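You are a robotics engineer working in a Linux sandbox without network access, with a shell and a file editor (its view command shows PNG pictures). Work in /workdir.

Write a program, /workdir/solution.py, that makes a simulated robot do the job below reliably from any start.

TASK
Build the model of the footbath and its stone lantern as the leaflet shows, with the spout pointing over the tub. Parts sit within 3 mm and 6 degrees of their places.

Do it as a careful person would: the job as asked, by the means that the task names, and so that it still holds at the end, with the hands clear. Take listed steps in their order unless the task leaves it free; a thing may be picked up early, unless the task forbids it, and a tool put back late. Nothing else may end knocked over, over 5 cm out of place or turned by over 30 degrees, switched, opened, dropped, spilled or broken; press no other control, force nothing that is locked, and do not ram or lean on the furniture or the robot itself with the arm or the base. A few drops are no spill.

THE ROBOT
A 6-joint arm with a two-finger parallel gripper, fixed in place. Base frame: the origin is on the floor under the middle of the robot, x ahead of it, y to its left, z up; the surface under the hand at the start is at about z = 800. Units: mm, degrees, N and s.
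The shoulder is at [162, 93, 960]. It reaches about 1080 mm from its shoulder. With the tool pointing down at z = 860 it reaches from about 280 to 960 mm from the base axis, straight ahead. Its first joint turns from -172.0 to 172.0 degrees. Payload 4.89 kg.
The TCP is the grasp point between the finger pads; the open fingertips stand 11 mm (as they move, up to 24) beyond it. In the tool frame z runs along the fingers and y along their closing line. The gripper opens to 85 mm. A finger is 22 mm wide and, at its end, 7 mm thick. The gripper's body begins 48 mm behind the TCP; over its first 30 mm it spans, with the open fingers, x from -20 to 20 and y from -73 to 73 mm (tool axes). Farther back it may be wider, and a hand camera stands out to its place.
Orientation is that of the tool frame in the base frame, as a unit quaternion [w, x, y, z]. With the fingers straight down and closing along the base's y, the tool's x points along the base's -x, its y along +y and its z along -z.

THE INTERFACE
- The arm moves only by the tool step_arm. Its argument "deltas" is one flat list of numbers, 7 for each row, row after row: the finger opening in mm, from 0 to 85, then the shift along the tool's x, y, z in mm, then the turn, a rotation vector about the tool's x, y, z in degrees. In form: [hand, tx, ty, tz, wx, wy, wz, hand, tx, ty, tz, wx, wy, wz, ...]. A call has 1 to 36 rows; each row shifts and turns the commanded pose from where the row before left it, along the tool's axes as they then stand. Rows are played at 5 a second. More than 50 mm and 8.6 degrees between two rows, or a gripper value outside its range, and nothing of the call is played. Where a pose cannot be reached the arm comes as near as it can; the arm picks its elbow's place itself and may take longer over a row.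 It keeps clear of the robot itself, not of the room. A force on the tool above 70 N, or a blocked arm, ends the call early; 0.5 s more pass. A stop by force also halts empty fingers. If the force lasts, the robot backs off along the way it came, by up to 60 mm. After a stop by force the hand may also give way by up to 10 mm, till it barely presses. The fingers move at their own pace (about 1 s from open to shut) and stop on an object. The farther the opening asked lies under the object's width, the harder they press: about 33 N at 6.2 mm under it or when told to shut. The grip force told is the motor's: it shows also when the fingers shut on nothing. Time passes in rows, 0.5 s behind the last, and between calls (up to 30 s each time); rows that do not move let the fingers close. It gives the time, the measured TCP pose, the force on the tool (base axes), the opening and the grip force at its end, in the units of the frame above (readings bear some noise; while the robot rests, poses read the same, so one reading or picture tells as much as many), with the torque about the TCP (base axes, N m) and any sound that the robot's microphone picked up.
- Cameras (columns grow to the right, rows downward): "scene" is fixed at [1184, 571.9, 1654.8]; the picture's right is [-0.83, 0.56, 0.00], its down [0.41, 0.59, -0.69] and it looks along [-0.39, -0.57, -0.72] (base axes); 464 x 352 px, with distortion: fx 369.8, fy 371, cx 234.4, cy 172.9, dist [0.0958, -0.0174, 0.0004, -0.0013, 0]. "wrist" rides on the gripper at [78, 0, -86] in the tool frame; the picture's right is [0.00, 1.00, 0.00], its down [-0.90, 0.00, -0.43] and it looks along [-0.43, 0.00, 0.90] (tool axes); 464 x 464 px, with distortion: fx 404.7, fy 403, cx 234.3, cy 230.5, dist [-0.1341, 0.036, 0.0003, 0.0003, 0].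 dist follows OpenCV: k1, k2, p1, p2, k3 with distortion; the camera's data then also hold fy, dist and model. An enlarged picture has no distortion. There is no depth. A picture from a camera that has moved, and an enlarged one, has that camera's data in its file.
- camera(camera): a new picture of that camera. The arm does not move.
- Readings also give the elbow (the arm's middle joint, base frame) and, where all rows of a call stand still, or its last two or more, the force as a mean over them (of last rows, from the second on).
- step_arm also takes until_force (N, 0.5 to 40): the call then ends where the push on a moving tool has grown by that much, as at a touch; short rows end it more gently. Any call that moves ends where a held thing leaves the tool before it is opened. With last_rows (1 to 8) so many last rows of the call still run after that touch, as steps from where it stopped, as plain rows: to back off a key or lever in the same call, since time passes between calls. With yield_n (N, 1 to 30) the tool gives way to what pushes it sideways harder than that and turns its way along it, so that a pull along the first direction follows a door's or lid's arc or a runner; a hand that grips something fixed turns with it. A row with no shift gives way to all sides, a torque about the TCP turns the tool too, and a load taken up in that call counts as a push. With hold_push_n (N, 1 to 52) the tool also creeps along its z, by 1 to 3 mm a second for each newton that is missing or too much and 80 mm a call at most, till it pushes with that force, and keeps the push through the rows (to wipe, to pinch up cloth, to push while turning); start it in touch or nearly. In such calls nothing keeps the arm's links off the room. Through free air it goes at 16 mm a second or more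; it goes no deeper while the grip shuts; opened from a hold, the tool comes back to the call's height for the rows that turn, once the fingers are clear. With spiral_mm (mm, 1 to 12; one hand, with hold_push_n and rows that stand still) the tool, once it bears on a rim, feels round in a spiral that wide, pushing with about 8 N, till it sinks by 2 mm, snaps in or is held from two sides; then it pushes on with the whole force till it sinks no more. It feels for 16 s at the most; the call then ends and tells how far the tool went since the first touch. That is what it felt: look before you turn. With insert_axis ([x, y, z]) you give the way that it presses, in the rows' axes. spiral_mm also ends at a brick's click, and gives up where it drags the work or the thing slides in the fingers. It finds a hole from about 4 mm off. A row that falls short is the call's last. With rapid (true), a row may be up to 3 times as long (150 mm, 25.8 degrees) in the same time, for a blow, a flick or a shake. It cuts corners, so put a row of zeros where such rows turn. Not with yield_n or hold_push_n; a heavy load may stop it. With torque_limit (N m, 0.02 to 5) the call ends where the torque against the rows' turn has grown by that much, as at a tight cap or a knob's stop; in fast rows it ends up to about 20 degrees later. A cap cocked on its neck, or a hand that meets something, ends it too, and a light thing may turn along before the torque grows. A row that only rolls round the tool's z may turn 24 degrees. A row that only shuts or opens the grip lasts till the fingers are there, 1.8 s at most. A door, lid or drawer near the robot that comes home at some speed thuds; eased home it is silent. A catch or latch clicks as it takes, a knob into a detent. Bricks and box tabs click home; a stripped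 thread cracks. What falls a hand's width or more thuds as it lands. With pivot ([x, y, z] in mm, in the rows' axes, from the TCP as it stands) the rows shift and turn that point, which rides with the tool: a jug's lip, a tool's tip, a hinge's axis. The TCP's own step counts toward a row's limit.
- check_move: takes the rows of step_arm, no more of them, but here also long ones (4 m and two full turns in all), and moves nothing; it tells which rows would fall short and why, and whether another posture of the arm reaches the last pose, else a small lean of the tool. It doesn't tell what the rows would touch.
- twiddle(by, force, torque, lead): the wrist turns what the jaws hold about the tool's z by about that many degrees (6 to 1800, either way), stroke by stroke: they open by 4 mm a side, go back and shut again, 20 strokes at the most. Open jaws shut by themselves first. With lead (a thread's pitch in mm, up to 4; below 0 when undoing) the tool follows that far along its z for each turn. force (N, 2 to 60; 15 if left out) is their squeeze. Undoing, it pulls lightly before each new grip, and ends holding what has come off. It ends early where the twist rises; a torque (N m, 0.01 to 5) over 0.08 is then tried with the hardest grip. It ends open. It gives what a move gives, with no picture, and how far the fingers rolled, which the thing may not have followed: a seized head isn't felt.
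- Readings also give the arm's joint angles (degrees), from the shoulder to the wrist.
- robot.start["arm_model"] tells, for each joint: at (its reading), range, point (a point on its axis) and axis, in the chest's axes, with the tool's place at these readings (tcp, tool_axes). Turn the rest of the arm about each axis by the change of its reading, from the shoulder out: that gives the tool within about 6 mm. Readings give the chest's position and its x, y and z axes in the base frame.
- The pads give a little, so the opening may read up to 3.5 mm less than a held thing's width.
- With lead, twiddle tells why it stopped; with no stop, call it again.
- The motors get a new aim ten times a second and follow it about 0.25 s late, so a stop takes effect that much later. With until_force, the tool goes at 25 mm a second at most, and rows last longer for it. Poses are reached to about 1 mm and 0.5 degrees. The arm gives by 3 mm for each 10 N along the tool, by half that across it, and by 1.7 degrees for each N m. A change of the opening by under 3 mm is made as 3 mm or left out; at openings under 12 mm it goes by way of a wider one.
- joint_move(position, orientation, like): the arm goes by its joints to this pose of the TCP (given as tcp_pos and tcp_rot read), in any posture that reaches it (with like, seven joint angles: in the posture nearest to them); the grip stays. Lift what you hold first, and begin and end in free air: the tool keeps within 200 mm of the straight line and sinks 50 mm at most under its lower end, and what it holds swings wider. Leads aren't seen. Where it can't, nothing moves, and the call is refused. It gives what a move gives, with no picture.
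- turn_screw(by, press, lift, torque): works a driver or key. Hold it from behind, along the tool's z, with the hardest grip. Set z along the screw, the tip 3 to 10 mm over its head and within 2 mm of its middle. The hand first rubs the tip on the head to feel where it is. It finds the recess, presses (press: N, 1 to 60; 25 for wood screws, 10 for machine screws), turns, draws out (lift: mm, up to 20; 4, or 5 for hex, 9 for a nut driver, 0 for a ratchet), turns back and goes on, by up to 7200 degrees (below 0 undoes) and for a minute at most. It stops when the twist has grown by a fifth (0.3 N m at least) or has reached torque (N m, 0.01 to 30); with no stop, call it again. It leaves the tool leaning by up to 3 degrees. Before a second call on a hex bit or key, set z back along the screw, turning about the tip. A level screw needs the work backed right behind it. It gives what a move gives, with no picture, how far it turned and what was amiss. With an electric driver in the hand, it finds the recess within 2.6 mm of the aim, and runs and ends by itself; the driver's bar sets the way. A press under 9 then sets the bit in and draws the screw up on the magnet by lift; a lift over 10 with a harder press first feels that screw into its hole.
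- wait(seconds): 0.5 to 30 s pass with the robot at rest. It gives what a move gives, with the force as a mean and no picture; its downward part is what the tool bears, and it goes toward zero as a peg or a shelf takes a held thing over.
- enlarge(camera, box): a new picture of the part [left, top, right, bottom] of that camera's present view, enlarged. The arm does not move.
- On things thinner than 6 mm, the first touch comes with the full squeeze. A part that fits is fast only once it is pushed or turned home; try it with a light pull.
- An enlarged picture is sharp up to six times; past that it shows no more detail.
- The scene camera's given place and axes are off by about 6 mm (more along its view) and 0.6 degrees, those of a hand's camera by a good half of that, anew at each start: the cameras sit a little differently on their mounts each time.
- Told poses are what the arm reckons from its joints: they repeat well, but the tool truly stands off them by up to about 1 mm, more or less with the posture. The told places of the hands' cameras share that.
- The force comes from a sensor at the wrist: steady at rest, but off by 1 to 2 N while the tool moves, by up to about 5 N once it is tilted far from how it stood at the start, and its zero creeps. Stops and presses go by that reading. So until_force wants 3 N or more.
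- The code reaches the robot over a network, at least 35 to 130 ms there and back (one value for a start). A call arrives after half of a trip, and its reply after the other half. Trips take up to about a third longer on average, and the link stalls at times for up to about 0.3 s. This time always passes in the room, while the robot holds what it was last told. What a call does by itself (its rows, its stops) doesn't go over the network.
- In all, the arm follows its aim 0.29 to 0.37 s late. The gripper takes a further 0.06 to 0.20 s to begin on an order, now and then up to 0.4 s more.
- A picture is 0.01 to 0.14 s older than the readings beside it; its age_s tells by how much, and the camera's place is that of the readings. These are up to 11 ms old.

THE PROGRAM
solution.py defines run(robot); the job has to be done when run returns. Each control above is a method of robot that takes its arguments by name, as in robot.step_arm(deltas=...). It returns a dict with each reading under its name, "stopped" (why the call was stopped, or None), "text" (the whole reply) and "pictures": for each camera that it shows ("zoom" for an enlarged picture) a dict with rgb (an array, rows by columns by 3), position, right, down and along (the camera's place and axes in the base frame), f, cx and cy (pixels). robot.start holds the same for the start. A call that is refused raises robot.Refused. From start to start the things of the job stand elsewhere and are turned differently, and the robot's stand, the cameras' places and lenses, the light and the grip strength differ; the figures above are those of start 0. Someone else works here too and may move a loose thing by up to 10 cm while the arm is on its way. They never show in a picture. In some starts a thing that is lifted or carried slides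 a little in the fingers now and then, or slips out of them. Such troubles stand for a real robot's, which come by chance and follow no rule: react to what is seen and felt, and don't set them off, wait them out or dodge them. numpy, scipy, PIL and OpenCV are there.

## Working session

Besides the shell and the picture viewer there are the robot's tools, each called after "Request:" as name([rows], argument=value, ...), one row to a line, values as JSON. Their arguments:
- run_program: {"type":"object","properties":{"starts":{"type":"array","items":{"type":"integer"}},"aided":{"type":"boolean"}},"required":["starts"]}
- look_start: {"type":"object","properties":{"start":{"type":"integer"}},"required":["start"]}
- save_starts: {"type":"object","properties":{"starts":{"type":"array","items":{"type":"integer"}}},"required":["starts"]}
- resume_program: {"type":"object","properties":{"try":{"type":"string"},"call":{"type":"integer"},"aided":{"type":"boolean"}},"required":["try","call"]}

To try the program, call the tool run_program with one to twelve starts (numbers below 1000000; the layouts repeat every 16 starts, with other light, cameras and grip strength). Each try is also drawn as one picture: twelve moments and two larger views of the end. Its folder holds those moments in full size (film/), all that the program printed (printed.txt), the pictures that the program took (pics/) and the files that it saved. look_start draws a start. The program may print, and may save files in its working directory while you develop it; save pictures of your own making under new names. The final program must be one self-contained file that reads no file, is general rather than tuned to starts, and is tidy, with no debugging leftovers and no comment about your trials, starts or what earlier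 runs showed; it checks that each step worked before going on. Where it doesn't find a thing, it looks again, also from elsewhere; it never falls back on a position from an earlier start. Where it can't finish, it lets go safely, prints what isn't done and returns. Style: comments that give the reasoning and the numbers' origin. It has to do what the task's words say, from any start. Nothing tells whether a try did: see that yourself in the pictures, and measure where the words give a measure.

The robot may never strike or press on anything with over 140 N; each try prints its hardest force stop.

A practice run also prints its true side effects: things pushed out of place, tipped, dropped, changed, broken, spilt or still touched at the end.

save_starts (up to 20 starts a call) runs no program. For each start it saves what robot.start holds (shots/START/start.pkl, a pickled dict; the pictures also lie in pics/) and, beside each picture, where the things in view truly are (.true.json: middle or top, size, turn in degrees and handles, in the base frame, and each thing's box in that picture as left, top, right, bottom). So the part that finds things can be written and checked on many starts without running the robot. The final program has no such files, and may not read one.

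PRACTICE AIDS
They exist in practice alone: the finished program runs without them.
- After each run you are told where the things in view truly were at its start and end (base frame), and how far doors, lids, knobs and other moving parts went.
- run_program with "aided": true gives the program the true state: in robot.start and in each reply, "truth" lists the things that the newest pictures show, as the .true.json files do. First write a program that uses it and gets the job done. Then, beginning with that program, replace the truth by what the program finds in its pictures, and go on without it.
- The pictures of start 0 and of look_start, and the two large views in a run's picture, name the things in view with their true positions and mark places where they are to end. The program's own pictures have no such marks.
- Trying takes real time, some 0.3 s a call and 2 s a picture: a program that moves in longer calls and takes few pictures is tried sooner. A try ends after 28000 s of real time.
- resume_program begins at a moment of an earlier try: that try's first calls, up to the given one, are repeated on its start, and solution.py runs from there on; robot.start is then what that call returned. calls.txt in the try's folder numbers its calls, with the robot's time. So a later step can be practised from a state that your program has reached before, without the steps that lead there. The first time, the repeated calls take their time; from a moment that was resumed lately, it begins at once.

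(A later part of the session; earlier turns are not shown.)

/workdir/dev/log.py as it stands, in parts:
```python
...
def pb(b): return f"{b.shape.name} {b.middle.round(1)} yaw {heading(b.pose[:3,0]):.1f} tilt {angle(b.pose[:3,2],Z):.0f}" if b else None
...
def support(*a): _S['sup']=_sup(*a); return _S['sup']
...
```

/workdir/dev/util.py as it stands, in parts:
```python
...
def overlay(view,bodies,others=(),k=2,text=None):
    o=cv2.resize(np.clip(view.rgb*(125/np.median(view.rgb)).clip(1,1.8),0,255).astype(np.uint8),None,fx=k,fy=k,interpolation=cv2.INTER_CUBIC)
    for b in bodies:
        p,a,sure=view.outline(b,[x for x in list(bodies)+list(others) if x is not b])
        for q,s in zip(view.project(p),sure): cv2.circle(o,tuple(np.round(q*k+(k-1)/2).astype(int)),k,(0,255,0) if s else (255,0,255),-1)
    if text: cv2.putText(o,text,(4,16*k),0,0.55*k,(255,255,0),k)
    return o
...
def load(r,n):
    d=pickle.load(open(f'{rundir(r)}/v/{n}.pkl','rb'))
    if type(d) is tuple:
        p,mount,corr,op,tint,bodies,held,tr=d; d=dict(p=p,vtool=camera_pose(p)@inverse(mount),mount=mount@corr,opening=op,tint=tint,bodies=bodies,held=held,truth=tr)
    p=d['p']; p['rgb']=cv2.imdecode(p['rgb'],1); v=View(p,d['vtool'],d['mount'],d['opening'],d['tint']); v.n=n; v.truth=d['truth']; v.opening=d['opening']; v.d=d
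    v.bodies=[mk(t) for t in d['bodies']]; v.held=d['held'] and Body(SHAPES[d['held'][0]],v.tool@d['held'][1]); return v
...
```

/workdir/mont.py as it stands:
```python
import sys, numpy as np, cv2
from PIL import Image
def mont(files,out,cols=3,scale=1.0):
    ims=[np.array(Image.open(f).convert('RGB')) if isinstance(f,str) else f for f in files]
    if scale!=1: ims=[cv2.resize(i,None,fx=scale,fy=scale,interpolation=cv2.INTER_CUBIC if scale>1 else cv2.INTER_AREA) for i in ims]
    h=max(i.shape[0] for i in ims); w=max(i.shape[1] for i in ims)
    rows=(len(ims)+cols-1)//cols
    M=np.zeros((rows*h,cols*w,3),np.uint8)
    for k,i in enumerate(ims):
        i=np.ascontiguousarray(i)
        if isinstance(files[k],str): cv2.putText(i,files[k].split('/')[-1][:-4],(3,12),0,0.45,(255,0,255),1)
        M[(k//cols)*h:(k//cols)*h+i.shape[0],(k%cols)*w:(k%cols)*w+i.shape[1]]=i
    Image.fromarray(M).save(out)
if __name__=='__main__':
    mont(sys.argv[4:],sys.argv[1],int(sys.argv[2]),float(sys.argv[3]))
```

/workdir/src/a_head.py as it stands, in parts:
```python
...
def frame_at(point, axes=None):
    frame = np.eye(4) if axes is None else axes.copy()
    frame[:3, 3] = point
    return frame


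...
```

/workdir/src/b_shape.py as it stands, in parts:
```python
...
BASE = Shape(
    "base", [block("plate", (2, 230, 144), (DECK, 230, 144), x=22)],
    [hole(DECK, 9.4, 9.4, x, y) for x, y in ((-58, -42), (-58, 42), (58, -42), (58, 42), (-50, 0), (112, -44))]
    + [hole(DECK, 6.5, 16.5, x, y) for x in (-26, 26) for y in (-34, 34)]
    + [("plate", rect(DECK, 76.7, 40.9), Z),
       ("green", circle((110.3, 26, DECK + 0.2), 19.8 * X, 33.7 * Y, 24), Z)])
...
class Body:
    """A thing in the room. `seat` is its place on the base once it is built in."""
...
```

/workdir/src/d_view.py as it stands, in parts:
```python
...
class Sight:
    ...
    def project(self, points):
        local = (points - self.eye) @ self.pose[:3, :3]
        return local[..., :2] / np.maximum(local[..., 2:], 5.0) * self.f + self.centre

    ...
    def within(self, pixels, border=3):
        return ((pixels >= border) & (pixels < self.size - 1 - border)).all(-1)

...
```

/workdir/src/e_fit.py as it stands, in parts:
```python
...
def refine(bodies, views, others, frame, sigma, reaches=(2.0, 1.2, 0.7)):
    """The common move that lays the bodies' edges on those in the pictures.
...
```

```bash
cd /workdir && cat src/h_hand.py
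```

```text
# --------------------------------------------------------- handling things

class Handler(Shop):
    """Picks things up, sets them down, and moves aside what is in the way."""

    def __init__(self, robot):
        super().__init__(robot)
        self.grip = None
        self.bumps = []     # tool poses at which a grip has failed

    def plan(self, body, poses, others=None):
        """A grip that takes the body and sets it at one of these poses, with a
        clear way between: (grip, pose) or None."""
        others = without(others or self.bodies, body)
        if body.pinned(others):
            return None
        room = Room(others)

        def penalty(grip, goal):
            postures = [posture(pose @ grip.pose) for pose in (body.pose, goal.body.pose)]
            rolls = [self.arm.roll] + [found[0] if found else 0 for found in postures]
            # The camera should see the part and its joint, and the less the hand rolls the better.
            blind = 0
            for end in (body, goal.body):
                camera = shift(z=20) @ end.pose @ grip.pose @ self.eyes.mount
                blind += Sight(camera, camera, 1, (0, 0), (0, 0), []).hidden(end.middle[None] + 15 * Z, others)[0]
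            # What has stopped the hand once is likely to do so again.
            tool = body.pose @ grip.pose
            failed = sum(norm((tool - bump)[:3, 3]) < 30 and np.abs(np.diag(inverse(bump) @ tool)).min() > 0.97
                         for bump in self.bumps)
            return 3 * (blind + failed) + 0.002 * np.abs(np.diff(rolls)).sum()

        found = choose_grip(Site(body, room), [Site(Body(body.shape, pose), room) for pose in poses], penalty)
        if not found:
            return None
        grip, pose = found[0], found[1].body.pose
        ends = [shift(z=APPROACH) @ end @ grip.pose for end in (body.pose, pose)]
        return room.route(*ends, grip.width, carry(inverse(grip.pose), body.shape.rough)) and (grip, pose)

    def look_again(self, body, reach):
        """Measures a loose part anew from where the hand is. Returns False if it is seen to be gone."""
        others = without(self.bodies, body)
        if self.eyes.sight(self.arm.tool, self.arm.opening).outline(body, others)[2].sum() < 12:
            return True
        score, seen = track(body, self.eyes.close(body.corners, 12), others, reach, 1.3 * reach)
        if score > SURE:
            body.pose = seen.pose
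        return score > SURE

    def review(self):
        """Looks at every loose part again, and finds those that are no longer where they were."""
        for body in sorted(self.loose(), key=lambda body: heading(body.middle)):
            in_view = self.eyes.sight(self.arm.tool, self.arm.opening).shows(body.corners, [self.leaflet], 40).all()
            if (in_view or self.face(body.middle, 350)) and not self.look_again(body, 7):
                self.forget(body)
        for shape in self.missing():
            self.seek(shape)

    def take(self, body, poses):
        """Picks the body up so that it can be set at one of the poses, and returns that pose."""
        arm = self.arm
        for attempt in range(4):
            found = self.plan(body, poses)
            if not found:
                raise Trouble("no grip on it is clear")
            self.grip, goal = found
            tool = body.pose @ self.grip.pose
            off = inverse(arm.tool) @ tool @ shift(z=-APPROACH)
            arm.asked = self.grip.opening
            if attempt and norm(off[:3, 3]) < 20 and norm(rotvec(off)) < 12:
                break
            self.go(tool @ shift(z=-APPROACH))
            if not self.look_again(body, 7):
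                self.forget(body)
                raise Trouble("it is no longer where it was")
        self.reach_round(tool)
        if not self.look_again(body, 2):
            self.withdraw()
            self.forget(body)
            raise Trouble("it was moved as the hand came")
        self.squeeze()
        # The pads centre and square the part; along them it stays where it was.
        off = inverse(arm.tool) @ body.pose @ self.grip.pose
        self.held = Body(body.shape, shift(off[0, 3], 0, off[2, 3]) @ turn(y=rotvec(off)[1]) @ inverse(self.grip.pose))
        self.forget(body)
        # Askew in a hole, it would jam unless it is first drawn out along its own axis.
        out = body.pose[:3, 2] if angle(body.pose[:3, 2], Z) < 25 else Z
        self.follow(through([shift(*way) @ arm.tool for way in (0 * Z, 15 * out, APPROACH * Z)], 10))
        return goal

    def reach_round(self, tool):
        """Brings the open fingers round a thing, along their length."""
        self.go(tool @ shift(z=-APPROACH))
        if self.arm.line(tool, stride=10, until_force=5) and norm((self.arm.tool - tool)[:3, 3]) > 2.5:
            self.bumps.append(tool)
            self.arm.line(tool @ shift(z=-APPROACH))
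            raise Bumped("the fingers met something on their way down")

    def squeeze(self):
        self.arm.fingers(self.grip.width - SQUEEZE)
        if not -3.5 < self.arm.opening - self.grip.width < 2:
            self.bumps.append(self.arm.tool)
            self.withdraw()
            raise Bumped("the fingers did not close on its sides")

    def withdraw(self):
        if self.arm.asked < self.grip.opening:
            self.arm.fingers(self.grip.opening)
        self.arm.line(self.arm.tool @ shift(z=-APPROACH), stride=15, still=3)

    def let_go(self):
        body = Body(self.held.shape, self.arm.tool @ self.held.pose)
        self.held = None
        self.bodies.append(body)
        self.withdraw()
        return body

    def lower(self, tool, force):
        """Goes down to the tool pose till the held part bears with that force, for which
        the arm gives by 0.3 mm a newton. Returns how far above the pose it got."""
        self.arm.line(shift(z=-3 - 0.3 * force) @ tool, 1.5, 1, until_force=force)
        self.check_hold()
        return self.arm.tool[2, 3] - tool[2, 3]

    def look_in_hand(self, view=None):
        """Measures how the part sits between the pads, and returns it as a body in the room."""
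        view = view or self.eyes.close(carry(self.arm.tool, self.held.corners), 12)
        part = Body(self.held.shape, view.tool @ self.held.pose)
        part = track_in_hand(part, view, self.bodies, view.tool @ shift(*self.grip.contact))[1]
        self.held.pose = inverse(view.tool) @ part.pose
        return part

    def set_down(self, pose):
        self.go(shift(z=APPROACH) @ pose @ inverse(self.held.pose))
        self.look_in_hand()
        tool = pose @ inverse(self.held.pose)
        self.follow(between(self.arm.tool, shift(z=10) @ tool, 12))
        self.lower(shift(z=-5) @ tool, 3)
        body = self.let_go()
        body.pose = pose
        if not self.look_again(body, 7):
            self.forget(body)

    def has_room(self, shape, pose, taken, gap):
        """Whether the shape would keep that gap from the points taken, and stay on the table should it tip over."""
        points = carry(pose, shape.rough)
        return taken.query(points[:, :2])[0].min() > gap and self.table.overhangs(points, 0.6 * (TABLE - points[:, 2])).all()

    def free_places(self, shape, rest, near, others):
        """Up to six places on the table, the handiest first, where the shape can rest 30 mm from
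        the others and well within reach. Each is a list of poses, turned this way and that."""
        spots = carry(self.table.pose, np.stack(np.meshgrid(span(700, 20), span(400, 20), 0), -1).reshape(-1, 3))
        spots = spots[self.table.overhangs(spots, -40) & (np.abs(lengths((spots - SHOULDER)[:, :2]) - 640) < 180)]
        taken = cKDTree(Room(others).rough[:, :2])
        spots = spots[taken.query(spots[:, :2])[0] > 40] * (1, 1, 0)
        in_lane = (spots - self.leaflet_home[:3, 3]) @ self.base.pose[:3, 1] > -shape.radius - 20     # the leaflet's
        rest, chosen = shift(*-carry(rest, shape.middle)[:2]) @ rest, []
        for spot in spots[np.argsort(lengths((spots - near)[:, :2]) + 300 * in_lane)]:
            if len(chosen) < 6 and all(norm(spot - other) > 110 for other in chosen):
                poses = [shift(*spot) @ turn(z=yaw) @ rest for yaw in range(0, 360, 30)]
                poses = [pose for pose in poses if self.has_room(shape, pose, taken, 30)]
                if poses:
                    chosen.append(spot)
                    yield poses

    def put_away(self):
        """Sets the held part on the table, the way up in which it hangs, if there is room."""
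        shape, room = self.held.shape, Room(self.bodies)
        rest = shape.nearest_rest(self.arm.tool @ self.held.pose)
        for poses in self.free_places(shape, rest, self.arm.tool[:3, 3], self.bodies):
            tools = [pose @ inverse(self.held.pose) for pose in poses]
            for tool in sorted(tools, key=lambda tool: norm(rotvec(inverse(self.arm.tool) @ tool))):
                if room.free(shift(z=12) @ tool, self.grip.opening, None, 4, LINK_MARGIN) and self.route(shift(z=APPROACH) @ tool):
                    return self.set_down(tool @ self.held.pose)
        raise Trouble("there is no room to set it down")

    def stopovers(self, body, goals):
        """Lists of poses on the table where the body would be a step nearer to a goal:
        more upright, or so that it can be set or stood up from there."""
        shape, tilt, others = body.shape, body.shape.tilt(body.pose), without(self.bodies, body)
        upright, *lying = (shape.nearest_rest(body.pose, [rest]) for rest in shape.rests)
        lying = sorted((rest for rest in lying if shape.tilt(rest) < tilt + 45),
                       key=lambda rest: (shape.tilt(rest) > tilt - 30, carry(rest, shape.balance)[2]))
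        taken = cKDTree(Room(others).rough[:, :2])

        def stands(pose):
            """Its upright poses on the very spot where it lies."""
            poses = [shift(*carry(pose, shape.middle)[:2]) @ turn(z=yaw) @ upright for yaw in range(0, 360, 30)]
            return [pose for pose in poses if tilt > 30 and self.has_room(shape, pose, taken, 10)]

        for rest in [upright] + lying:
            for poses in itertools.islice(self.free_places(shape, rest, (body.middle + self.base.middle) / 2, others), 3):
                if shape.tilt(rest) > tilt - 30:
                    poses = [pose for pose in poses if self.plan(Body(shape, pose), goals + stands(pose)[::2], others)]
                yield poses
            if rest is upright:
                yield stands(body.pose)

    def move_aside(self, body, keep_off=()):
        """Sets a part on a free place. Returns whether there was a way to."""
        rest = body.shape.nearest_rest(body.pose)
        for poses in self.free_places(body.shape, rest, body.middle, self.bodies + list(keep_off)):
            if self.plan(body, poses):
                self.set_down(self.take(body, poses))
                return True
        return False

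    def clear_round(self, body, works):
        """If it is loose neighbours that keep works(body, bodies) from holding,
        moves one of them aside. Returns whether it did."""
        neighbours = sorted(without(self.loose(), body), key=lambda other: norm(other.middle - body.middle))
        staying, in_the_way = without(self.bodies, *neighbours), []
        if not works(body, staying):
            return False
        for other in reversed(neighbours):
            (staying if works(body, staying + [other]) else in_the_way).append(other)
        return any(map(self.move_aside, in_the_way))

    def leaflet_stages(self, pose):
        return [Body(LEAFLET, self.leaflet.pose + (pose - self.leaflet.pose) * t) for t in np.linspace(0, 1, 7)]

    def leaflet_grip(self, stages):
        """A grip on the board's edge that is clear at all these stages of a slide, or None."""
        rooms = [Room(without(self.bodies, self.leaflet) + [stage]) for stage in stages]

        def room_to_spare(grip):
            tools = [[stage.pose @ grip.pose @ shift(z=-back) for back in (0, APPROACH)] for stage in stages]
            return min(40, *(room.link_gap(tool) for room, two in zip(rooms, tools) for tool in two))

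        best = max(LEAFLET_GRIPS, key=lambda grip: room_to_spare(grip) - grip.cost)
        return best if room_to_spare(best) >= LINK_MARGIN else None

    def leaflet_blockers(self, pose):
        """The things that the leaflet would come within 10 mm of on its way to the pose."""
        def in_the_way(body):
            points = carry(body.pose, body.shape.skin)
            # What stands close by the leaflet already may be passed as closely.
            margin = 2 if self.leaflet.overhangs(points, 10).any() else 10
            return any(stage.overhangs(points, margin).any() for stage in self.leaflet_stages(pose)[3::3])

        return list(filter(in_the_way, without(self.bodies, self.leaflet)))

    def slide_leaflet(self, pose):
        """Slides the leaflet over the table toward the pose, as far as one grip
        takes it, after moving aside the parts in its way."""
        arm, stages = self.arm, self.leaflet_stages(pose)
        for body in self.leaflet_blockers(pose):
            if body in self.loose() and not self.move_aside(body, stages):
                raise Lost(f"the {body.shape.name} is in the leaflet's way")
        while not (grip := self.leaflet_grip(stages)):
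            stages.pop()
            if len(stages) < 2:
                raise Lost("no grip on the leaflet is clear")
        self.grip, arm.asked, pose = grip, grip.opening, stages[-1].pose
        self.reach_round(self.leaflet.pose @ grip.pose)
        self.squeeze()
        stopped = arm.line(pose @ grip.pose, stride=10, until_force=20)
        self.leaflet.pose = frame_at((*(arm.tool @ inverse(grip.pose))[:2, 3], pose[2, 3]), pose)
        self.withdraw()
        self.find_leaflet(self.leaflet.pose)
        if stopped:
            raise Bumped(f"the leaflet did not slide freely ({stopped})")

    def make_way(self, body, works, movable):
        """If it is the leaflet that keeps works(body, bodies) from holding, slides it along the base,
        no farther than needed, and only where at most `movable` parts lie. Returns whether it did."""
        others = without(self.bodies, self.leaflet)
        if works(body, self.bodies) or not works(body, others):
            return False
        # Set square to the base, its foot passes the base at an even distance.
        foot = carry(self.leaflet_home, (0, 98, 0))
        options = []
        for pose in (frame_at(foot, self.base.pose) @ shift(along, -98) for along in span(450, 30)):
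            blockers = self.leaflet_blockers(pose)
            if set(blockers) <= set(movable) and self.table.overhangs(carry(pose, [(-70, 0, 0), (70, 0, 0)])).all():
                options.append((norm((pose - self.leaflet.pose)[:3, 3]) + 400 * len(blockers), pose))
        for _, pose in sorted(options, key=lambda option: option[0]):
            # It ends up to 15 mm off its aim along the slide, and 5 across.
            spread_out = [Body(LEAFLET, pose @ shift(*corner)) for corner in rect(0, 30, 10)]
            if works(body, others + spread_out) and self.leaflet_grip(spread_out):
                self.slide_leaflet(pose)
                return True
        return False

    def plan_push(self, works, body, others):
        """How the shut fingers can push the body straight over the table to where
        works(body, others) holds: the tool's first and last pose, or None."""
        others = without(others, body)
        room, crowded = Room(others), Room(others + [body])
        skin, balance = carry(body.pose, body.shape.skin), carry(body.pose, body.shape.balance)
        ways = [carry(turn(z=heading(SHOULDER - balance) + side), X) for side in sorted(span(165, 30)[1:], key=abs)]
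        sunk = max(1.0, body.depth_in(others))
        for distance in range(30, 200, 30):
            ways = [way for way in ways if self.table.overhangs((balance + distance * way)[None])[0] and all(
                Body(body.shape, shift(*(distance - short) * way) @ body.pose).depth_in(others) <= sunk for short in (0, 10, 20))]
            for way in ways:
                # It has to do if the part ends 20 mm short.
                if not works(Body(body.shape, shift(*(distance - 20) * way) @ body.pose), others):
                    continue
                lane = skin[np.abs((skin - balance) @ np.cross(Z, way)) < 11]
                for lean, z, side, spin in itertools.product((0, 20, 35, 50), (max(lane[:, 2].max() - 12, TABLE + 3), TABLE + 3),
                                                             (0, -45, 45, -90, 90), (0, 180, 90, -90)):
                    rear = ((lane[lane[:, 2] >= z] - balance) @ way).min(initial=0)
                    tool = turn(z=heading(-way) + side) @ turn(y=-lean) @ turn(z=spin) @ DOWN @ shift(z=-fingertip(0))
                    tool = shift(*(balance + (rear - 25) * way)[:2]) @ tool
                    tool = shift(z=z - TABLE - hand_height(tool, 0, [0])) @ tool      # the pads reach down to z
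                    end = shift(*(distance + 15) * way) @ tool
                    if (all(crowded.free(shift(z=up) @ tool, 0, None, 2.5, LINK_MARGIN) for up in (0, 15, 30, APPROACH))
                            and all(room.free(pose, 0, None, 2.5, LINK_MARGIN) for pose in between(tool, end, 10))):
                        return tool, end
        return None

    def shove(self, body, works):
        """Pushes a part that no grip gets at to a better place. Returns whether there was a way to."""
        found = self.plan_push(works, body, self.bodies)
        if not found:
            return False
        arm, (first, last) = self.arm, found
        arm.asked = 0
        self.go(shift(z=APPROACH) @ first)
        stopped = arm.line(first, 10, until_force=5) or arm.line(last, 10, until_force=15)
        arm.line(shift(*8 * unit((first - last)[:3, 3]) + APPROACH * Z) @ arm.tool, 15)
        self.forget(body)
        self.last_seen[body.shape] = arm.tool[:3, 3]
        if stopped:
            raise Bumped(f"the {body.shape.name} did not slide freely ({stopped})")
        return True

    def unbuild(self, body, works):
        """For a part that has fallen into the model, takes off the latest of the model's parts that
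        comes off, if on the bare base works(body, bodies) would hold. Returns whether it got on."""
        def works_alone(part, bodies):
            return works(part, [other for other in bodies if other.shape not in KIT])

        if works_alone(body, self.bodies):
            return any(map(self.move_aside, reversed(self.model()[1:])))
        return self.make_way(body, works_alone, self.loose())

    def work_free(self, body, goals):
        """For a part that cannot be set straight away, does the simplest thing that helps."""
        aims = [goals]
        for poses in filter(None, self.stopovers(body, goals)):
            if self.plan(body, poses):
                self.set_down(self.take(body, poses))
                return
            aims.append(poses)

        def works(part, bodies):
            return self.plan(part, [part.pose], bodies) and any(self.plan(part, poses, bodies) for poses in aims)

        if not (self.make_way(body, works, [])
                or self.shove(body, works)
                or self.make_way(body, works, self.loose())
                or self.clear_round(body, works)
                or self.on_base(body) and self.unbuild(body, works)
                or self.make_way(body, partial(self.plan_push, works), self.loose())
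                or self.clear_round(body, partial(self.plan_push, works))):
            raise Lost(f"the hand cannot get at the {body.shape.name}")
```

```bash
cd /workdir && ls runs | tail -14; cat seg.py; cat ev.sh; ls runs/041_start326 | head; grep -n -i "leaflet" runs/041_start326/printed.txt | cut -c1-170 | head -60
```

```text
039_start165
040_start172
041_start320
041_start321
041_start322
041_start323
041_start324
041_start326
041_start327
041_start328
041_start329
041_start330
041_start331
041_start335
# seg.py run from to [pattern] [width] [count]
import re,sys
a=sys.argv+[None]*3; pat=a[4] or '.'; n=0
for l in open(f'/workdir/runs/{a[1]}/log.txt'):
    m=re.match(r'\[ *\d+ c(\d+) t\d+\](.*)',l)
    if m and int(a[2])<=int(m[1])<=int(a[3]) and re.search(pat,m[2]) and n<int(a[6] or 25): n+=1; print(m[1],re.sub(' +',' ',m[2])[:int(a[5] or 150)])
#!/bin/sh
# ev.sh run [from] [count]
grep "LOCATE\|DEVDROP\|EVENT\|SITS.*False\|SHORT\|Error" /workdir/runs/$1/log.txt | grep -v "'dev'" | sed 's/^\[ *[0-9]* //; s/ t[0-9]*\]//; s/, [0-9]*, [0-9]*, [0-9]*\]/]/; s/  */ /g; s/TRUE off/T/' | cut -c1-${4:-170} | tail -n +${2:-1} | head -${3:-30}
calls.txt
film
film.png
log.txt
pics
printed.txt
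solution.py
v
```

```bash
cd /workdir && cat dev/log.py; cat dev/util.py
```

```text
import pickle,time,traceback,json,os,copy
np.set_printoptions(precision=2,suppress=True,linewidth=200)
_LOG=open('log.txt','w'); _T0=time.time(); _S={'n':0,'calls':0,'t':0,'shop':None,'ev':[]}
os.makedirs('v',exist_ok=True)
SH={s.name:s for s in KIT+[BASE,RACK,LEAFLET]}
def log(*a):
    print(f"[{time.time()-_T0:4.0f} c{_S['calls']} t{_S['t']:.0f}]",*a,file=_LOG,flush=True)
def p6(p): return np.r_[p[:3,3],rotvec(p)]
def pb(b): return f"{b.shape.name} {b.middle.round(1)} yaw {heading(b.pose[:3,0]):.1f} tilt {angle(b.pose[:3,2],Z):.0f}" if b else None
Builder.done=property(lambda s:20-len(s.open_steps()))
class Rec:
    def __init__(s,r): s.r=r; s.start=r.start; s.Refused=r.Refused; s.last=r.start
    def __getattr__(s,n):
        f=getattr(s.r,n)
        def g(**k):
            out=f(**k); _S['calls']+=1; _S['t']=out.get('time_s',_S['t']); s.last=out
            if out.get('truth'): _S['truth']=out['truth']
            if n not in('camera','enlarge'):
                opt={a:b for a,b in k.items() if a not in('deltas','insert_axis')}
                if 'out of reach' in out['text']: log('SHORT',[l for l in out['text'].split('\n') if 'out of reach' in l or 'joint angles' in l or 'tcp_' in l])
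                if opt or out['stopped'] or out.get('sound'): log('   ',n,len(k.get('deltas',[]))//7,opt,'->',(out['stopped'] or '-').split(';')[0][:110].replace('the force on the tool changed by as much as was asked','touch'),'tcp',np.array(out['tcp_pos']),'F',np.array(out.get('mean force',out['ft_force'])),'op',out['opening'],out.get('sound',''),[l for l in out['text'].split('\n') if l.split(':')[0] not in out and l.strip()] or '')
            return out
        return g
def wrap(owner,name,after,before=None):
    f=getattr(owner,name) if owner else globals()[name]
    def g(*a,**k):
        if before: before(*a,**k)
        t=time.time(); r=f(*a,**k)
        if after: after(r,time.time()-t,*a,**k)
        return r
    setattr(owner,name,g) if owner else globals().__setitem__(name,g)
def state(sh):
    e=sh.eyes
    return dict(told=e.told_mount,mount=e.mount,tint=e.tint,opening=sh.arm.opening,asked=sh.arm.asked,tool=sh.arm.tool,roll=sh.arm.roll,bodies=[(b.shape.name,b.pose,b.seat) for b in sh.bodies],held=sh.held and (sh.held.shape.name,sh.held.pose),
      grip=getattr(sh,'grip',None) and vars(sh.grip),calls=_S['calls'],n=_S['n'],done=sh.done,home=sh.leaflet_home,table=sh.table and (sh.table.shape.solids[0].rings,sh.table.pose),last_seen={k.name:v for k,v in sh.last_seen.items()},centre=sh.centre,lens={k:(v if k!='rgb' else v.shape) for k,v in e.lens.items()})
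def _v(r,dt,eyes,picture):
    _S['n']+=1; r.n=_S['n']; sh=_S['shop']
    _S['tr']=_S.get('truth'); p=dict(picture); p['rgb']=cv2.imencode('.png',picture['rgb'])[1]
    pickle.dump(dict(state(sh),p=p,vtool=r.tool,truth=_S.pop('truth',None)),open(f'v/{r.n}.pkl','wb'))
wrap(Eyes,'_view',_v)
wrap(Shop,'__init__',lambda r,dt,s,robot:_S.__setitem__('shop',s))
wrap(None,'search',lambda r,dt,shape,spot,reach,view,others:log(f'  search v{view.n}',shape.name,spot[:2].round(),round(reach),f'-> {r[0]:.2f}',pb(r[1]) if r[0]>.3 else '',f'{dt:.1f}s'))
wrap(Shop,'face',lambda r,dt,s,point,distance,*a,**k:log('face',point.round(),distance,r,f'roll {s.arm.roll} {dt:.1f}s next v{_S["n"]+1} missing {len(s.missing())}'))
wrap(Shop,'calibrate',lambda r,dt,s:log('calib',p6(inverse(s.eyes.told_mount)@s.eyes.mount),pb(s.base)))
wrap(Shop,'find_leaflet',lambda r,dt,s,g:log('leaflet',p6(inverse(s.base.pose)@s.leaflet.pose)[[0,1,5]],'vs guess',p6(inverse(g)@s.leaflet.pose)[[0,1,5]],f'v{_S["n"]}',true_of(s.leaflet)))
def dump(shop): pickle.dump(state(shop),open(f'v/c{_S["calls"]}.pkl','wb'))
def set_state(shop,d):
    e=shop.eyes; e.told_mount,e.mount,e.tint=d['told'],d['mount'],d['tint']; shop.arm.asked=d['asked']; shop.bodies=[]
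    for n,p,seat in d['bodies']:
        b=Body(SH[n],p); b.seat=seat; shop.bodies.append(b)
        if n in('base','rack','leaflet'): setattr(shop,n,b)
    shop.centre,shop.last_seen,shop.leaflet_home,_=d['centre'],({SH[k]:v for k,v in d['last_seen'].items()} if type(d['last_seen']) is dict else {}),d['home'],d['done']
    if d['table']: shop.table=Body(Shape('table',[Solid('wood',d['table'][0])]),d['table'][1])
    if d['held']: shop.held=Body(SH[d['held'][0]],d['held'][1])
    if d['grip']: shop.grip=copy.copy(LEAFLET_GRIPS[0]); vars(shop.grip).update(d['grip'])
def restore(robot,run,name):
    d=pickle.load(open(f'/workdir/runs/{run}/v/{name}.pkl','rb')); lens=dict(d['lens'],rgb=np.zeros(d['lens']['rgb'],np.uint8)); _S['calls']=d['calls']; _S['n']=d['n']
    st=dict(robot.wait(seconds=0.5)); st['pictures']={'wrist':lens,'scene':lens}; robot.start=st
    shop=Builder(robot); set_state(shop,d)
    return shop
def _ref(r,dt,bodies,views,others,frame,sigma,*a,**k):
    view=views[0]
    if _S['shop'].held and bodies[0].shape is BASE: log(f'  refine v{view.n}',bodies[0].shape.name,p6(inverse(frame)@r@frame),'sup %.2f'%support(Body(bodies[0].shape,r@bodies[0].pose),view,others+bodies[1:]),f'{dt:.1f}s')
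wrap(None,'refine',_ref)
wrap(Handler,'plan',lambda r,dt,s,body,poses,*a:(not a and r and pb(body)!=_S.get('lp') and not _S.__setitem__('lp',pb(body))) and log('plan',pb(body),r and (f'w {r[0].width} at {r[0].pose[:3,3]} lean {[round(angle((p@r[0].pose)[:3,2],-Z)) for p in (body.pose,r[1])]} cost {r[0].cost:.2f} rolls {[round(posture(p@r[0].pose)[0]) for p in (body.pose,r[1])]}'),f'{dt:.1f}s'))
def _tr(r,dt,body,view,others,reach,yaw):
    if view.n==_S['n'] and body in _S['shop'].bodies: log(f'  track v{view.n} {r[0]:.2f}',pb(r[1]),'moved',r[1].middle-body.middle,true_of(r[1]))
wrap(None,'track',_tr)
wrap(Handler,'take',lambda r,dt,s,body,poses:(log('took; opening',s.arm.opening,'held vs grip',p6(s.held.pose@s.grip.pose)),dump(s)))
wrap(Handler,'lower',lambda r,dt,s,tool,force:log(f'  lower {force}: proud {r:.1f} off',(s.arm.tool-tool)[:2,3]))
_TN={'tub':'model tub','bench':'model bench','post':'model post','spout':'bamboo spout','gable':'white gable','roof':'model roof','light box':'stone light box','base':'model base'}
def true_of(b):
    c=[t for t in _S.get('tr') or [] if t['name']==_TN.get(b.shape.name,b.shape.name)]
    if not c: return ''
    t=min(c,key=lambda t:norm(t['centre']-b.middle)); return f"TRUE off {(t['centre']-b.middle).round(1)} tilt {t['tilt']} (mine {angle(b.pose[:3,2],Z):.0f})"
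wrap(None,'track_in_hand',lambda r,dt,part,view,others,frame:log(f'  inhand v{view.n}',p6(inverse(view.tool)@r[1].pose@_S['shop'].grip.pose),'sup %.2f'%support(r[1],view,others),true_of(r[1]),f'{dt:.1f}s'))
_sup=support
def support(*a): _S['sup']=_sup(*a); return _S['sup']
wrap(Builder,'seating',lambda r,dt,s,b,v:log(f'SITS v{_S["n"]}',b.shape.name,r>SURE or r==0 and len(v)>1,'%.2f'%r,true_of(b)))
wrap(Handler,'unbuild',lambda r,dt,s,b,g:event('unbuild',r,pb(b)))
wrap(Builder,'inspect_all',lambda r,dt,s:_S['d0']!=s.done and event('knocked out',_S['d0']-s.done),lambda s:_S.__setitem__('d0',s.done))
wrap(None,'locate',lambda r,dt,shape,paints,spot,views,others:log('LOCATE',shape.name,spot.round(),[v.n for v in views],'%.2f'%r[0],pb(r[1]),r[1] and true_of(r[1]),f'{dt:.1f}s'))
wrap(Handler,'shove',lambda r,dt,s,b,g:event('shove',r,pb(b)))
def event(*a): log('EVENT',*a); _S['ev'].append(f"{_S['shop'].done}:c{_S['calls']} "+' '.join(map(str,a))[:60])
wrap(Builder,'try_step',None,lambda s,shape,*a:(log('STEP',s.done,shape.name),dump(s)))
wrap(Builder,'recover',None,lambda s,t:(event(repr(t)),dump(s)))
wrap(Handler,'slide_leaflet',None,lambda s,pose:event('slide',(inverse(s.leaflet_home)@pose)[0,3].round()))
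wrap(Handler,'set_down',None,lambda s,pose:event('park',pb(Body(s.held.shape,pose))))
wrap(Handler,'leaflet_grip',lambda r,dt,s,*a:log('leaflet grip',r and (r.pose[:3,3],r.pose[:3,2]),f'{dt:.1f}s'))
_run=run
def guarded(f):
    try: f()
    except Exception: print(traceback.format_exc()[-600:]); log(traceback.format_exc())
    print(' | '.join(e for e in _S['ev'] if "'dev'" not in e)[:500]); log('END',_S['shop'].done)
def run(robot): guarded(lambda:_run(Rec(robot)))
import glob,pickle,json,time,sys
for _f in sorted(glob.glob('/workdir/src/*.py')): exec(compile(open(_f).read(),_f,'exec'))
sys.path.insert(0,'/workdir')
from mont import mont
NAMES={'model tub':TUB,'model bench':BENCH,'model post':POST,'bamboo spout':SPOUT,'short beam':SHORT_BEAM,'long beam':LONG_BEAM,'white gable':GABLE,'model roof':ROOF,'steam vent':VENT,'stone pillar':PILLAR,'stone light box':LIGHT_BOX,'stone hat':HAT}
SHAPES={s.name:s for s in KIT+[BASE,RACK,LEAFLET]}
def truebody(t):
    s=NAMES[t['name']]; return Body(s,shift(*t['centre'][:2],t['foot_top_z'][0])@turn(z=t['yaw'])@shift(-s.middle[0],0,0))
def truth(s): return [truebody(t) for t in json.load(open(f'/workdir/shots/{s%16}/pics/000_scene.true.json'))['things']]
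def overlay(view,bodies,others=(),k=2,text=None):
    o=cv2.resize(np.clip(view.rgb*(125/np.median(view.rgb)).clip(1,1.8),0,255).astype(np.uint8),None,fx=k,fy=k,interpolation=cv2.INTER_CUBIC)
    for b in bodies:
        p,a,sure=view.outline(b,[x for x in list(bodies)+list(others) if x is not b])
        for q,s in zip(view.project(p),sure): cv2.circle(o,tuple(np.round(q*k+(k-1)/2).astype(int)),k,(0,255,0) if s else (255,0,255),-1)
    if text: cv2.putText(o,text,(4,16*k),0,0.55*k,(255,255,0),k)
    return o
np.set_printoptions(precision=2,suppress=True,linewidth=200)
def mk(t):
    b=Body(SHAPES[t[0]],t[1]); b.seat=t[2] if len(t)>2 else None; return b
def rundir(r): return sorted(glob.glob(f'/workdir/runs/{r}*'))[-1] if not glob.glob(f'/workdir/runs/{r}') else f'/workdir/runs/{r}'
def load(r,n):
    d=pickle.load(open(f'{rundir(r)}/v/{n}.pkl','rb'))
    if type(d) is tuple:
        p,mount,corr,op,tint,bodies,held,tr=d; d=dict(p=p,vtool=camera_pose(p)@inverse(mount),mount=mount@corr,opening=op,tint=tint,bodies=bodies,held=held,truth=tr)
    p=d['p']; p['rgb']=cv2.imdecode(p['rgb'],1); v=View(p,d['vtool'],d['mount'],d['opening'],d['tint']); v.n=n; v.truth=d['truth']; v.opening=d['opening']; v.d=d
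    v.bodies=[mk(t) for t in d['bodies']]; v.held=d['held'] and Body(SHAPES[d['held'][0]],v.tool@d['held'][1]); return v
_L=open('/workdir/dev/log.py').read(); import copy; SH=SHAPES; exec(_L[_L.index('def set_state'):_L.index('def restore')]); exec(_L[_L.index('def pb('):_L.index('class Rec')])
def shop_at(r,n):
    d=pickle.load(open(f'{rundir(r)}/v/{n}.pkl','rb'))
    class R: start=pickle.load(open('/workdir/shots/0/start.pkl','rb'))
    shop=Builder(R); set_state(shop,d); shop.arm.tool,shop.arm.roll,shop.arm.opening=d['tool'],d['roll'],d['opening']; return shop
def p6(p): return np.r_[p[:3,3],rotvec(p)]
def paintmap(v): 
    m=(np.dstack([v.paint(['brown','red']),v.paint(['white','green','yellow']),v.paint(['slate','stone','water'])])*255).astype(np.uint8)
    c=v.cover(v.bodies,True); m[c]=m[c]//3+60; return m
```

```bash
cd /workdir && for s in 326 327 329; do echo == $s; python3 seg.py 041_start$s 0 2000 '^ leaflet \[|EVENT|LOCATE' 150 50; done; echo == 335; python3 seg.py 041_start335 0 30 '.' 150 30
```

```text
== 326
7  leaflet [ 42. 110. -1.] vs guess [ 20. -50. -1.] v3 
23  leaflet [ 42.93 111.06 -0.6 ] vs guess [2. 4. 0.5] v11 
303  EVENT park gable [ 778.5 -272.7 825.5] yaw 180.0 tilt 0
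328  EVENT slide -149.0
339  leaflet [-105.72 111.32 0.5 ] vs guess [2. 2. 0.5] v139 
401  EVENT Dropped('it left the fingers')
413  LOCATE stone pillar [ 729. -150. 946.] [164, 165, 166, 167] 0.69 stone pillar [ 810.1 -205. 808. ] yaw 32.5 tilt 90 14.0s
413  EVENT shove False stone pillar [ 810.1 -205. 808. ] yaw 32.5 tilt 90
413  EVENT slide -239.0
424  leaflet [-194.79 112.24 1. ] vs guess [2. 2. 1.] v169 
424  EVENT unbuild True stone pillar [ 810.1 -205. 808. ] yaw 32.5 tilt 90
428  EVENT shove True stone pillar [ 810.1 -205. 808. ] yaw 32.5 tilt 90
439  LOCATE stone pillar [ 818. -145. 802.] [171, 172, 173, 174] 0.83 stone pillar [ 820.2 -147. 808. ] yaw 46.4 tilt 90 6.5s
439  EVENT shove False stone pillar [ 820.2 -147. 808. ] yaw 46.4 tilt 90
447  EVENT park light box [858. 67.4 813.5] yaw 30.0 tilt 0
459  EVENT shove True stone pillar [ 820.2 -147. 808. ] yaw 46.4 tilt 90
470  LOCATE stone pillar [ 781. -390. 802.] [180, 181, 182, 183] 0.21 stone pillar [ 800.7 -496.3 944.9] yaw 131.2 tilt 105 3.5s
478  LOCATE stone pillar [729. -72. 946.] [184, 185, 186, 187] 0.10 stone pillar [718. -74.4 939.6] yaw -158.8 tilt 19 4.2s
486  LOCATE stone pillar [729. -37. 946.] [188, 189, 190, 191] 0.35 stone pillar [756.9 -47.6 830.7] yaw -2.0 tilt 3 4.2s
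496  LOCATE stone pillar [727. -75. 946.] [193, 194, 195, 196] 0.08 stone pillar [718.1 -75. 940.8] yaw -20.6 tilt 19 4.2s
508  LOCATE stone pillar [812. -54. 802.] [199, 200, 201, 202] 0.87 stone pillar [813.9 -55.6 808. ] yaw 159.9 tilt 90 4.1s
508  EVENT shove False stone pillar [813.9 -55.6 808. ] yaw 159.9 tilt 90
515  EVENT park light box [818. 107.3 813.5] yaw 30.0 tilt 0
526  EVENT shove True stone pillar [813.9 -55.6 808. ] yaw 159.9 tilt 90
537  LOCATE stone pillar [ 777. -121. 818.] [208, 209, 210, 211] 0.10 stone pillar [730.9 -54.2 822.7] yaw -96.1 tilt 0 4.2s
545  LOCATE stone pillar [811. 31. 802.] [212, 213, 214, 215] 0.83 stone pillar [810.3 28. 808. ] yaw -34.7 tilt 90 3.0s
550  EVENT shove True stone pillar [810.3 28. 808. ] yaw -34.7 tilt 90
561  LOCATE stone pillar [ 773. -112. 818.] [217, 218, 219, 220] 0.04 stone pillar [729.4 -28.3 836.4] yaw -96.2 tilt 171 3.5s
569  LOCATE stone pillar [874. -27. 802.] [221, 222, 223, 224] 0.86 stone pillar [874.8 -25.2 808. ] yaw -55.7 tilt 90 3.0s
569  EVENT shove False stone pillar [874.8 -25.2 808. ] yaw -55.7 tilt 90
576  EVENT park light box [858. 67.4 813.5] yaw 30.0 tilt 0
590  EVENT park stone pillar [778. 67.3 808. ] yaw -90.0 tilt 90
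604  EVENT park stone pillar [758. 67.2 822.8] yaw 0.0 tilt 0
605  EVENT Dropped('it left the fingers')
617  LOCATE stone pillar [763. 56. 802.] [236, 237, 238, 239] 0.83 stone pillar [761.6 55.6 808. ] yaw -88.7 tilt 90 2.6s
624  EVENT park stone pillar [838.1 -12.7 808. ] yaw 180.0 tilt 90
676  EVENT slide -29.0
687  leaflet [ 13.16 112.84 -0.5 ] vs guess [-2. 2. -0.5] v263 
689  EVENT Trouble('no grip on it is clear')
690  EVENT slide 181.0
701  leaflet [221.32 109.11 -0.5 ] vs guess [ 0. 0. -0.5] v266 
708  EVENT park stone hat [ 738.6 -332.8 813.5] yaw 90.0 tilt 0
733  EVENT slide 0.0
744  leaflet [ 54.83 110.57 -0.1 ] vs guess [12. 2. 0.5] v279 
== 327
7  leaflet [-18.21 118.01 -6. ] vs guess [-40.21 -41.99 -6. ] v3 
23  leaflet [-19.47 119.58 -5.99] vs guess [-2. -4. -0.] v11 
112  EVENT shove False bench [ 859.5 -559.7 812.5] yaw 10.3 tilt 0
112  EVENT slide 279.0
119  EVENT park roof [ 461.8 -450.5 826.2] yaw 0.0 tilt 0
137  leaflet [258.7 121.24 -0. ] vs guess [-2. 0. -0.] v63 
144  EVENT park bench [ 761.9 -290.6 812.5] yaw 0.0 tilt 0
176  EVENT Dropped('it left the fingers')
188  LOCATE post [ 779. -400. 818.] [78, 79, 80, 81] 0.94 post [ 764. -353.3 854.6] yaw 84.9 tilt 0 TRUE off [0. 0.3 0.4] tilt 0 (mine 0) 2.8s
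334  EVENT Dropped('it left the fingers')
346  LOCATE long beam [780. 358. 802.] [138, 139, 140, 141] 0.91 long beam [780.8 353.6 808. ] yaw -90.3 tilt 90 TRUE off [0.2 0.4 0. ] tilt 90 (mine 90) 
416  EVENT park long beam [721.9 129.5 880. ] yaw 116.6 tilt 90
485  EVENT Dropped('it left the fingers')
497  LOCATE stone pillar [ 778. -225. 802.] [195, 196, 197, 198] 0.87 stone pillar [ 777.4 -223.7 808. ] yaw 170.0 tilt 90 8.1s
501  EVENT shove True stone pillar [ 777.4 -223.7 808. ] yaw 170.0 tilt 90
512  LOCATE stone pillar [ 730. -123. 818.] [200, 201, 202, 203] 0.28 stone pillar [ 757.1 -232.8 818.5] yaw 85.0 tilt 1 3.6s
520  LOCATE stone pillar [ 755. -246. 802.] [204, 205, 206, 207] 0.89 stone pillar [ 756.8 -244.9 808. ] yaw -3.8 tilt 90 3.2s
527  EVENT park stone pillar [ 801.9 -170.6 808. ] yaw -60.0 tilt 90
570  EVENT Dropped('it left the fingers')
582  LOCATE light box [ 549. -376. 802.] [226, 227, 228, 229] 0.91 light box [ 554. -371.5 812.3] yaw -30.0 tilt 144 3.0s
589  EVENT park light box [ 621.9 -250.5 812. ] yaw -30.0 tilt 90
603  EVENT park light box [ 761.9 -250.6 812. ] yaw 180.0 tilt 90
655  EVENT slide 0.0
666  leaflet [-16.36 123.44 -5.26] vs guess [0. 4. 0.5] v257 
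== 329
7  leaflet [-51.36 118.18 -5.5 ] vs guess [-73.36 -41.82 -5.5 ] v3 
23  leaflet [-48.98 116.98 -5.1 ] vs guess [2. 6. 0.5] v11 
107  EVENT shove False bench [ 861.5 -510.1 812.5] yaw 97.8 tilt 0
107  EVENT slide -320.0
114  EVENT park stone hat [ 624.4 -470.3 813.5] yaw 30.0 tilt 0
132  leaflet [-368.88 117.51 0. ] vs guess [-0. 2. 0.] v60 
373  EVENT park steam vent [ 664.4 -310.3 819. ] yaw 0.0 tilt 0
398  EVENT slide 68.0
410  leaflet [ 19.21 115.87 -0.5 ] vs guess [-2. 0. -0.5] v164 
467  EVENT slide 0.0
478  leaflet [-50.39 117.18 -5.06] vs guess [-0. 0. -0.] v187 
== 335
2  face [ 381. -549. 820.] 430 True roll -117.3 1.3s next v1 missing 20
3  search v1 base [ 462. -740.] 8 -> 0.68 base [ 417.1 -819.2 810. ] yaw 45.6 tilt 0 0.4s
4  face [ 255. -899. 800.] 470 True roll -133.5 1.4s next v2 missing 20
6  face [ 493. -656. 800.] 470 True roll -132.8 1.2s next v3 missing 20
7  EVENT Trouble("the leaflet's stand was not found, so the arm could not keep clear of it")
9  face [ 417. -819. 820.] 430 True roll -144.2 1.0s next v4 missing 20
10  search v4 base [ 460. -740.] 8 -> 0.76 base [ 502.3 -660.3 810. ] yaw -134.6 tilt 0 0.4s
11  face [ 664. -581. 800.] 470 True roll -142.1 1.4s next v5 missing 20
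13  face [ 426. -824. 800.] 470 True roll -143.7 1.2s next v6 missing 20
14  leaflet [ 43.9 137.89 2. ] vs guess [ 21.9 -22.11 2. ] v6 
15  face [ 502. -660. 820.] 400 True roll -133.2 1.4s next v7 missing 20
17  face [ 502. -660. 820.] 250 True roll -134.6 1.0s next v8 missing 20
19  face [ 502. -660. 820.] 250 True roll -47.1 1.6s next v9 missing 20
21  face [ 502. -660. 820.] 400 True roll 44.8 1.5s next v10 missing 20
23  face [ 502. -660. 820.] 250 True roll 42.6 1.0s next v11 missing 20
25  face [ 502. -660. 820.] 250 True roll 137.1 1.9s next v12 missing 20
26  calib [ 0.41 0.24 -4.22 0.01 -0.11 0.21] base [ 504.5 -660.5 809.4] yaw -134.9 tilt 0
27  face [ 627. -580. 800.] 470 True roll 131.9 1.6s next v13 missing 20
29  face [ 396. -830. 800.] 470 True roll 130.8 1.4s next v14 missing 20
30  leaflet [ 46.61 136.41 2.79] vs guess [ 2. -0. 0.5] v14 
```

View /workdir/runs/041_start326/film.png

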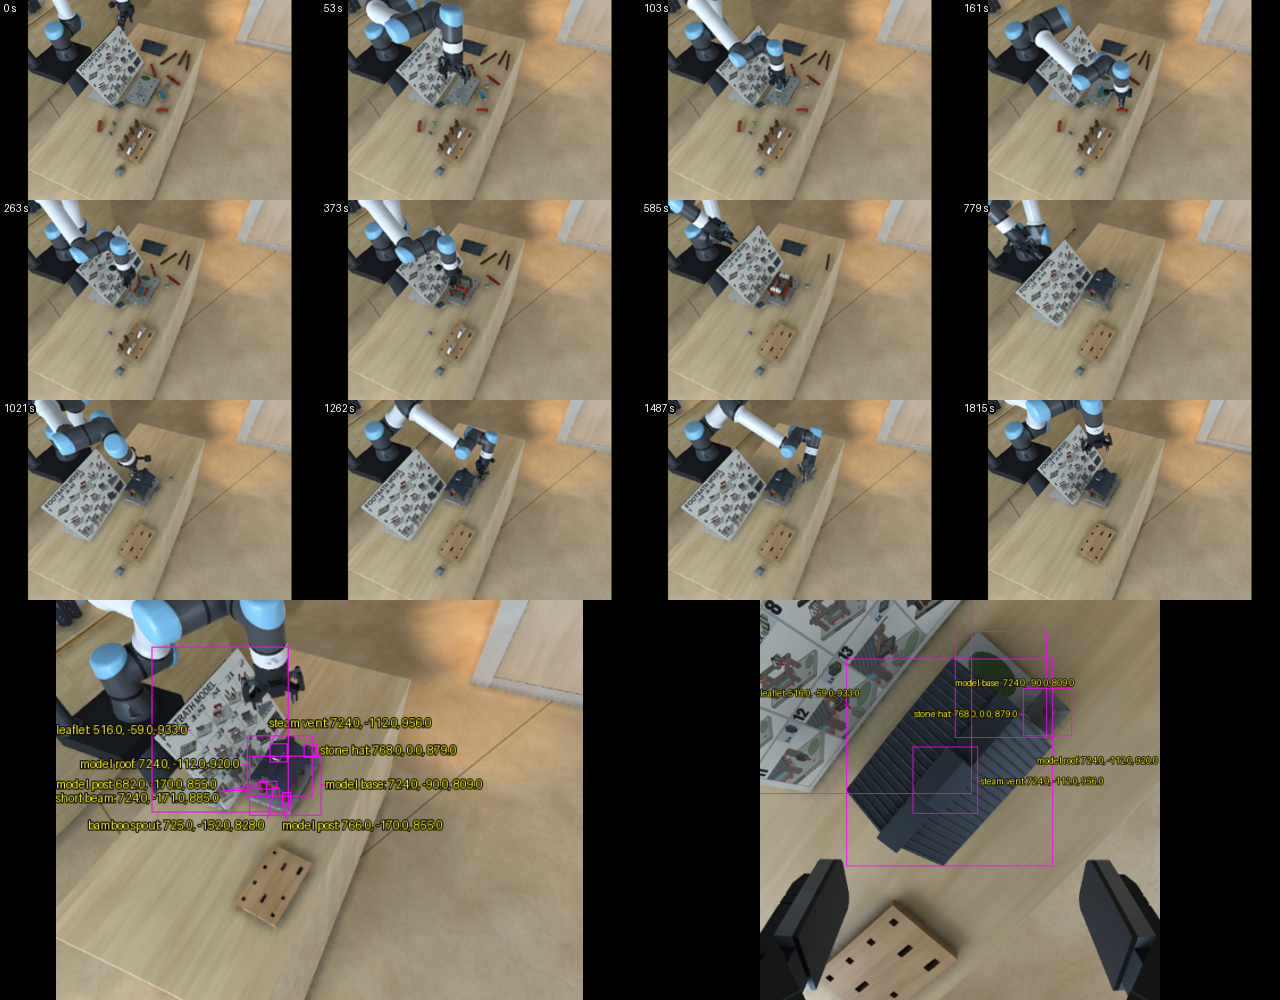

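```bash
cd /workdir && export OMP_NUM_THREADS=1 OPENBLAS_NUM_THREADS=1 && cat show.py && cat > t40.py <<'EOF'
exec(open('dev/util.py').read())
v=load('041_start335',1); v2=load('041_start335',2)
b=v2.bodies[0]; print(pb(b))
print('within',v.within(v.project(b.corners)))
seem=refine([b],[v],[],frame_at(b.middle),(3,3,5,.5,.5,1),(3.,2.,1.2))@b.pose
print(support(Body(BASE,seem),v,[]))
cv2.imwrite('view/a.png',overlay(v,[b])[...,::-1])
EOF
python3 t40.py
```

```text
# show.py run cols scale n[p|r] ...   (p: paint map, r: raw)
exec(open('/workdir/dev/util.py').read())
ims=[]
for a in sys.argv[4:]:
    run=sys.argv[1]
    if ':' in a: run,a=a.split(':')
    v=load(run,int(a.rstrip('pr')))
    ims.append(paintmap(v) if a[-1]=='p' else overlay(v,[] if a[-1]=='r' else v.bodies+[v.held]*bool(v.held),k=1,text=a))
mont(ims,'/workdir/view/a.png',int(sys.argv[2]),float(sys.argv[3]))
base [ 417.1 -819.2  810. ] yaw 45.6 tilt 0
within [False False  True False False False  True False]
0.6816594666544524
```

View /workdir/view/a.png

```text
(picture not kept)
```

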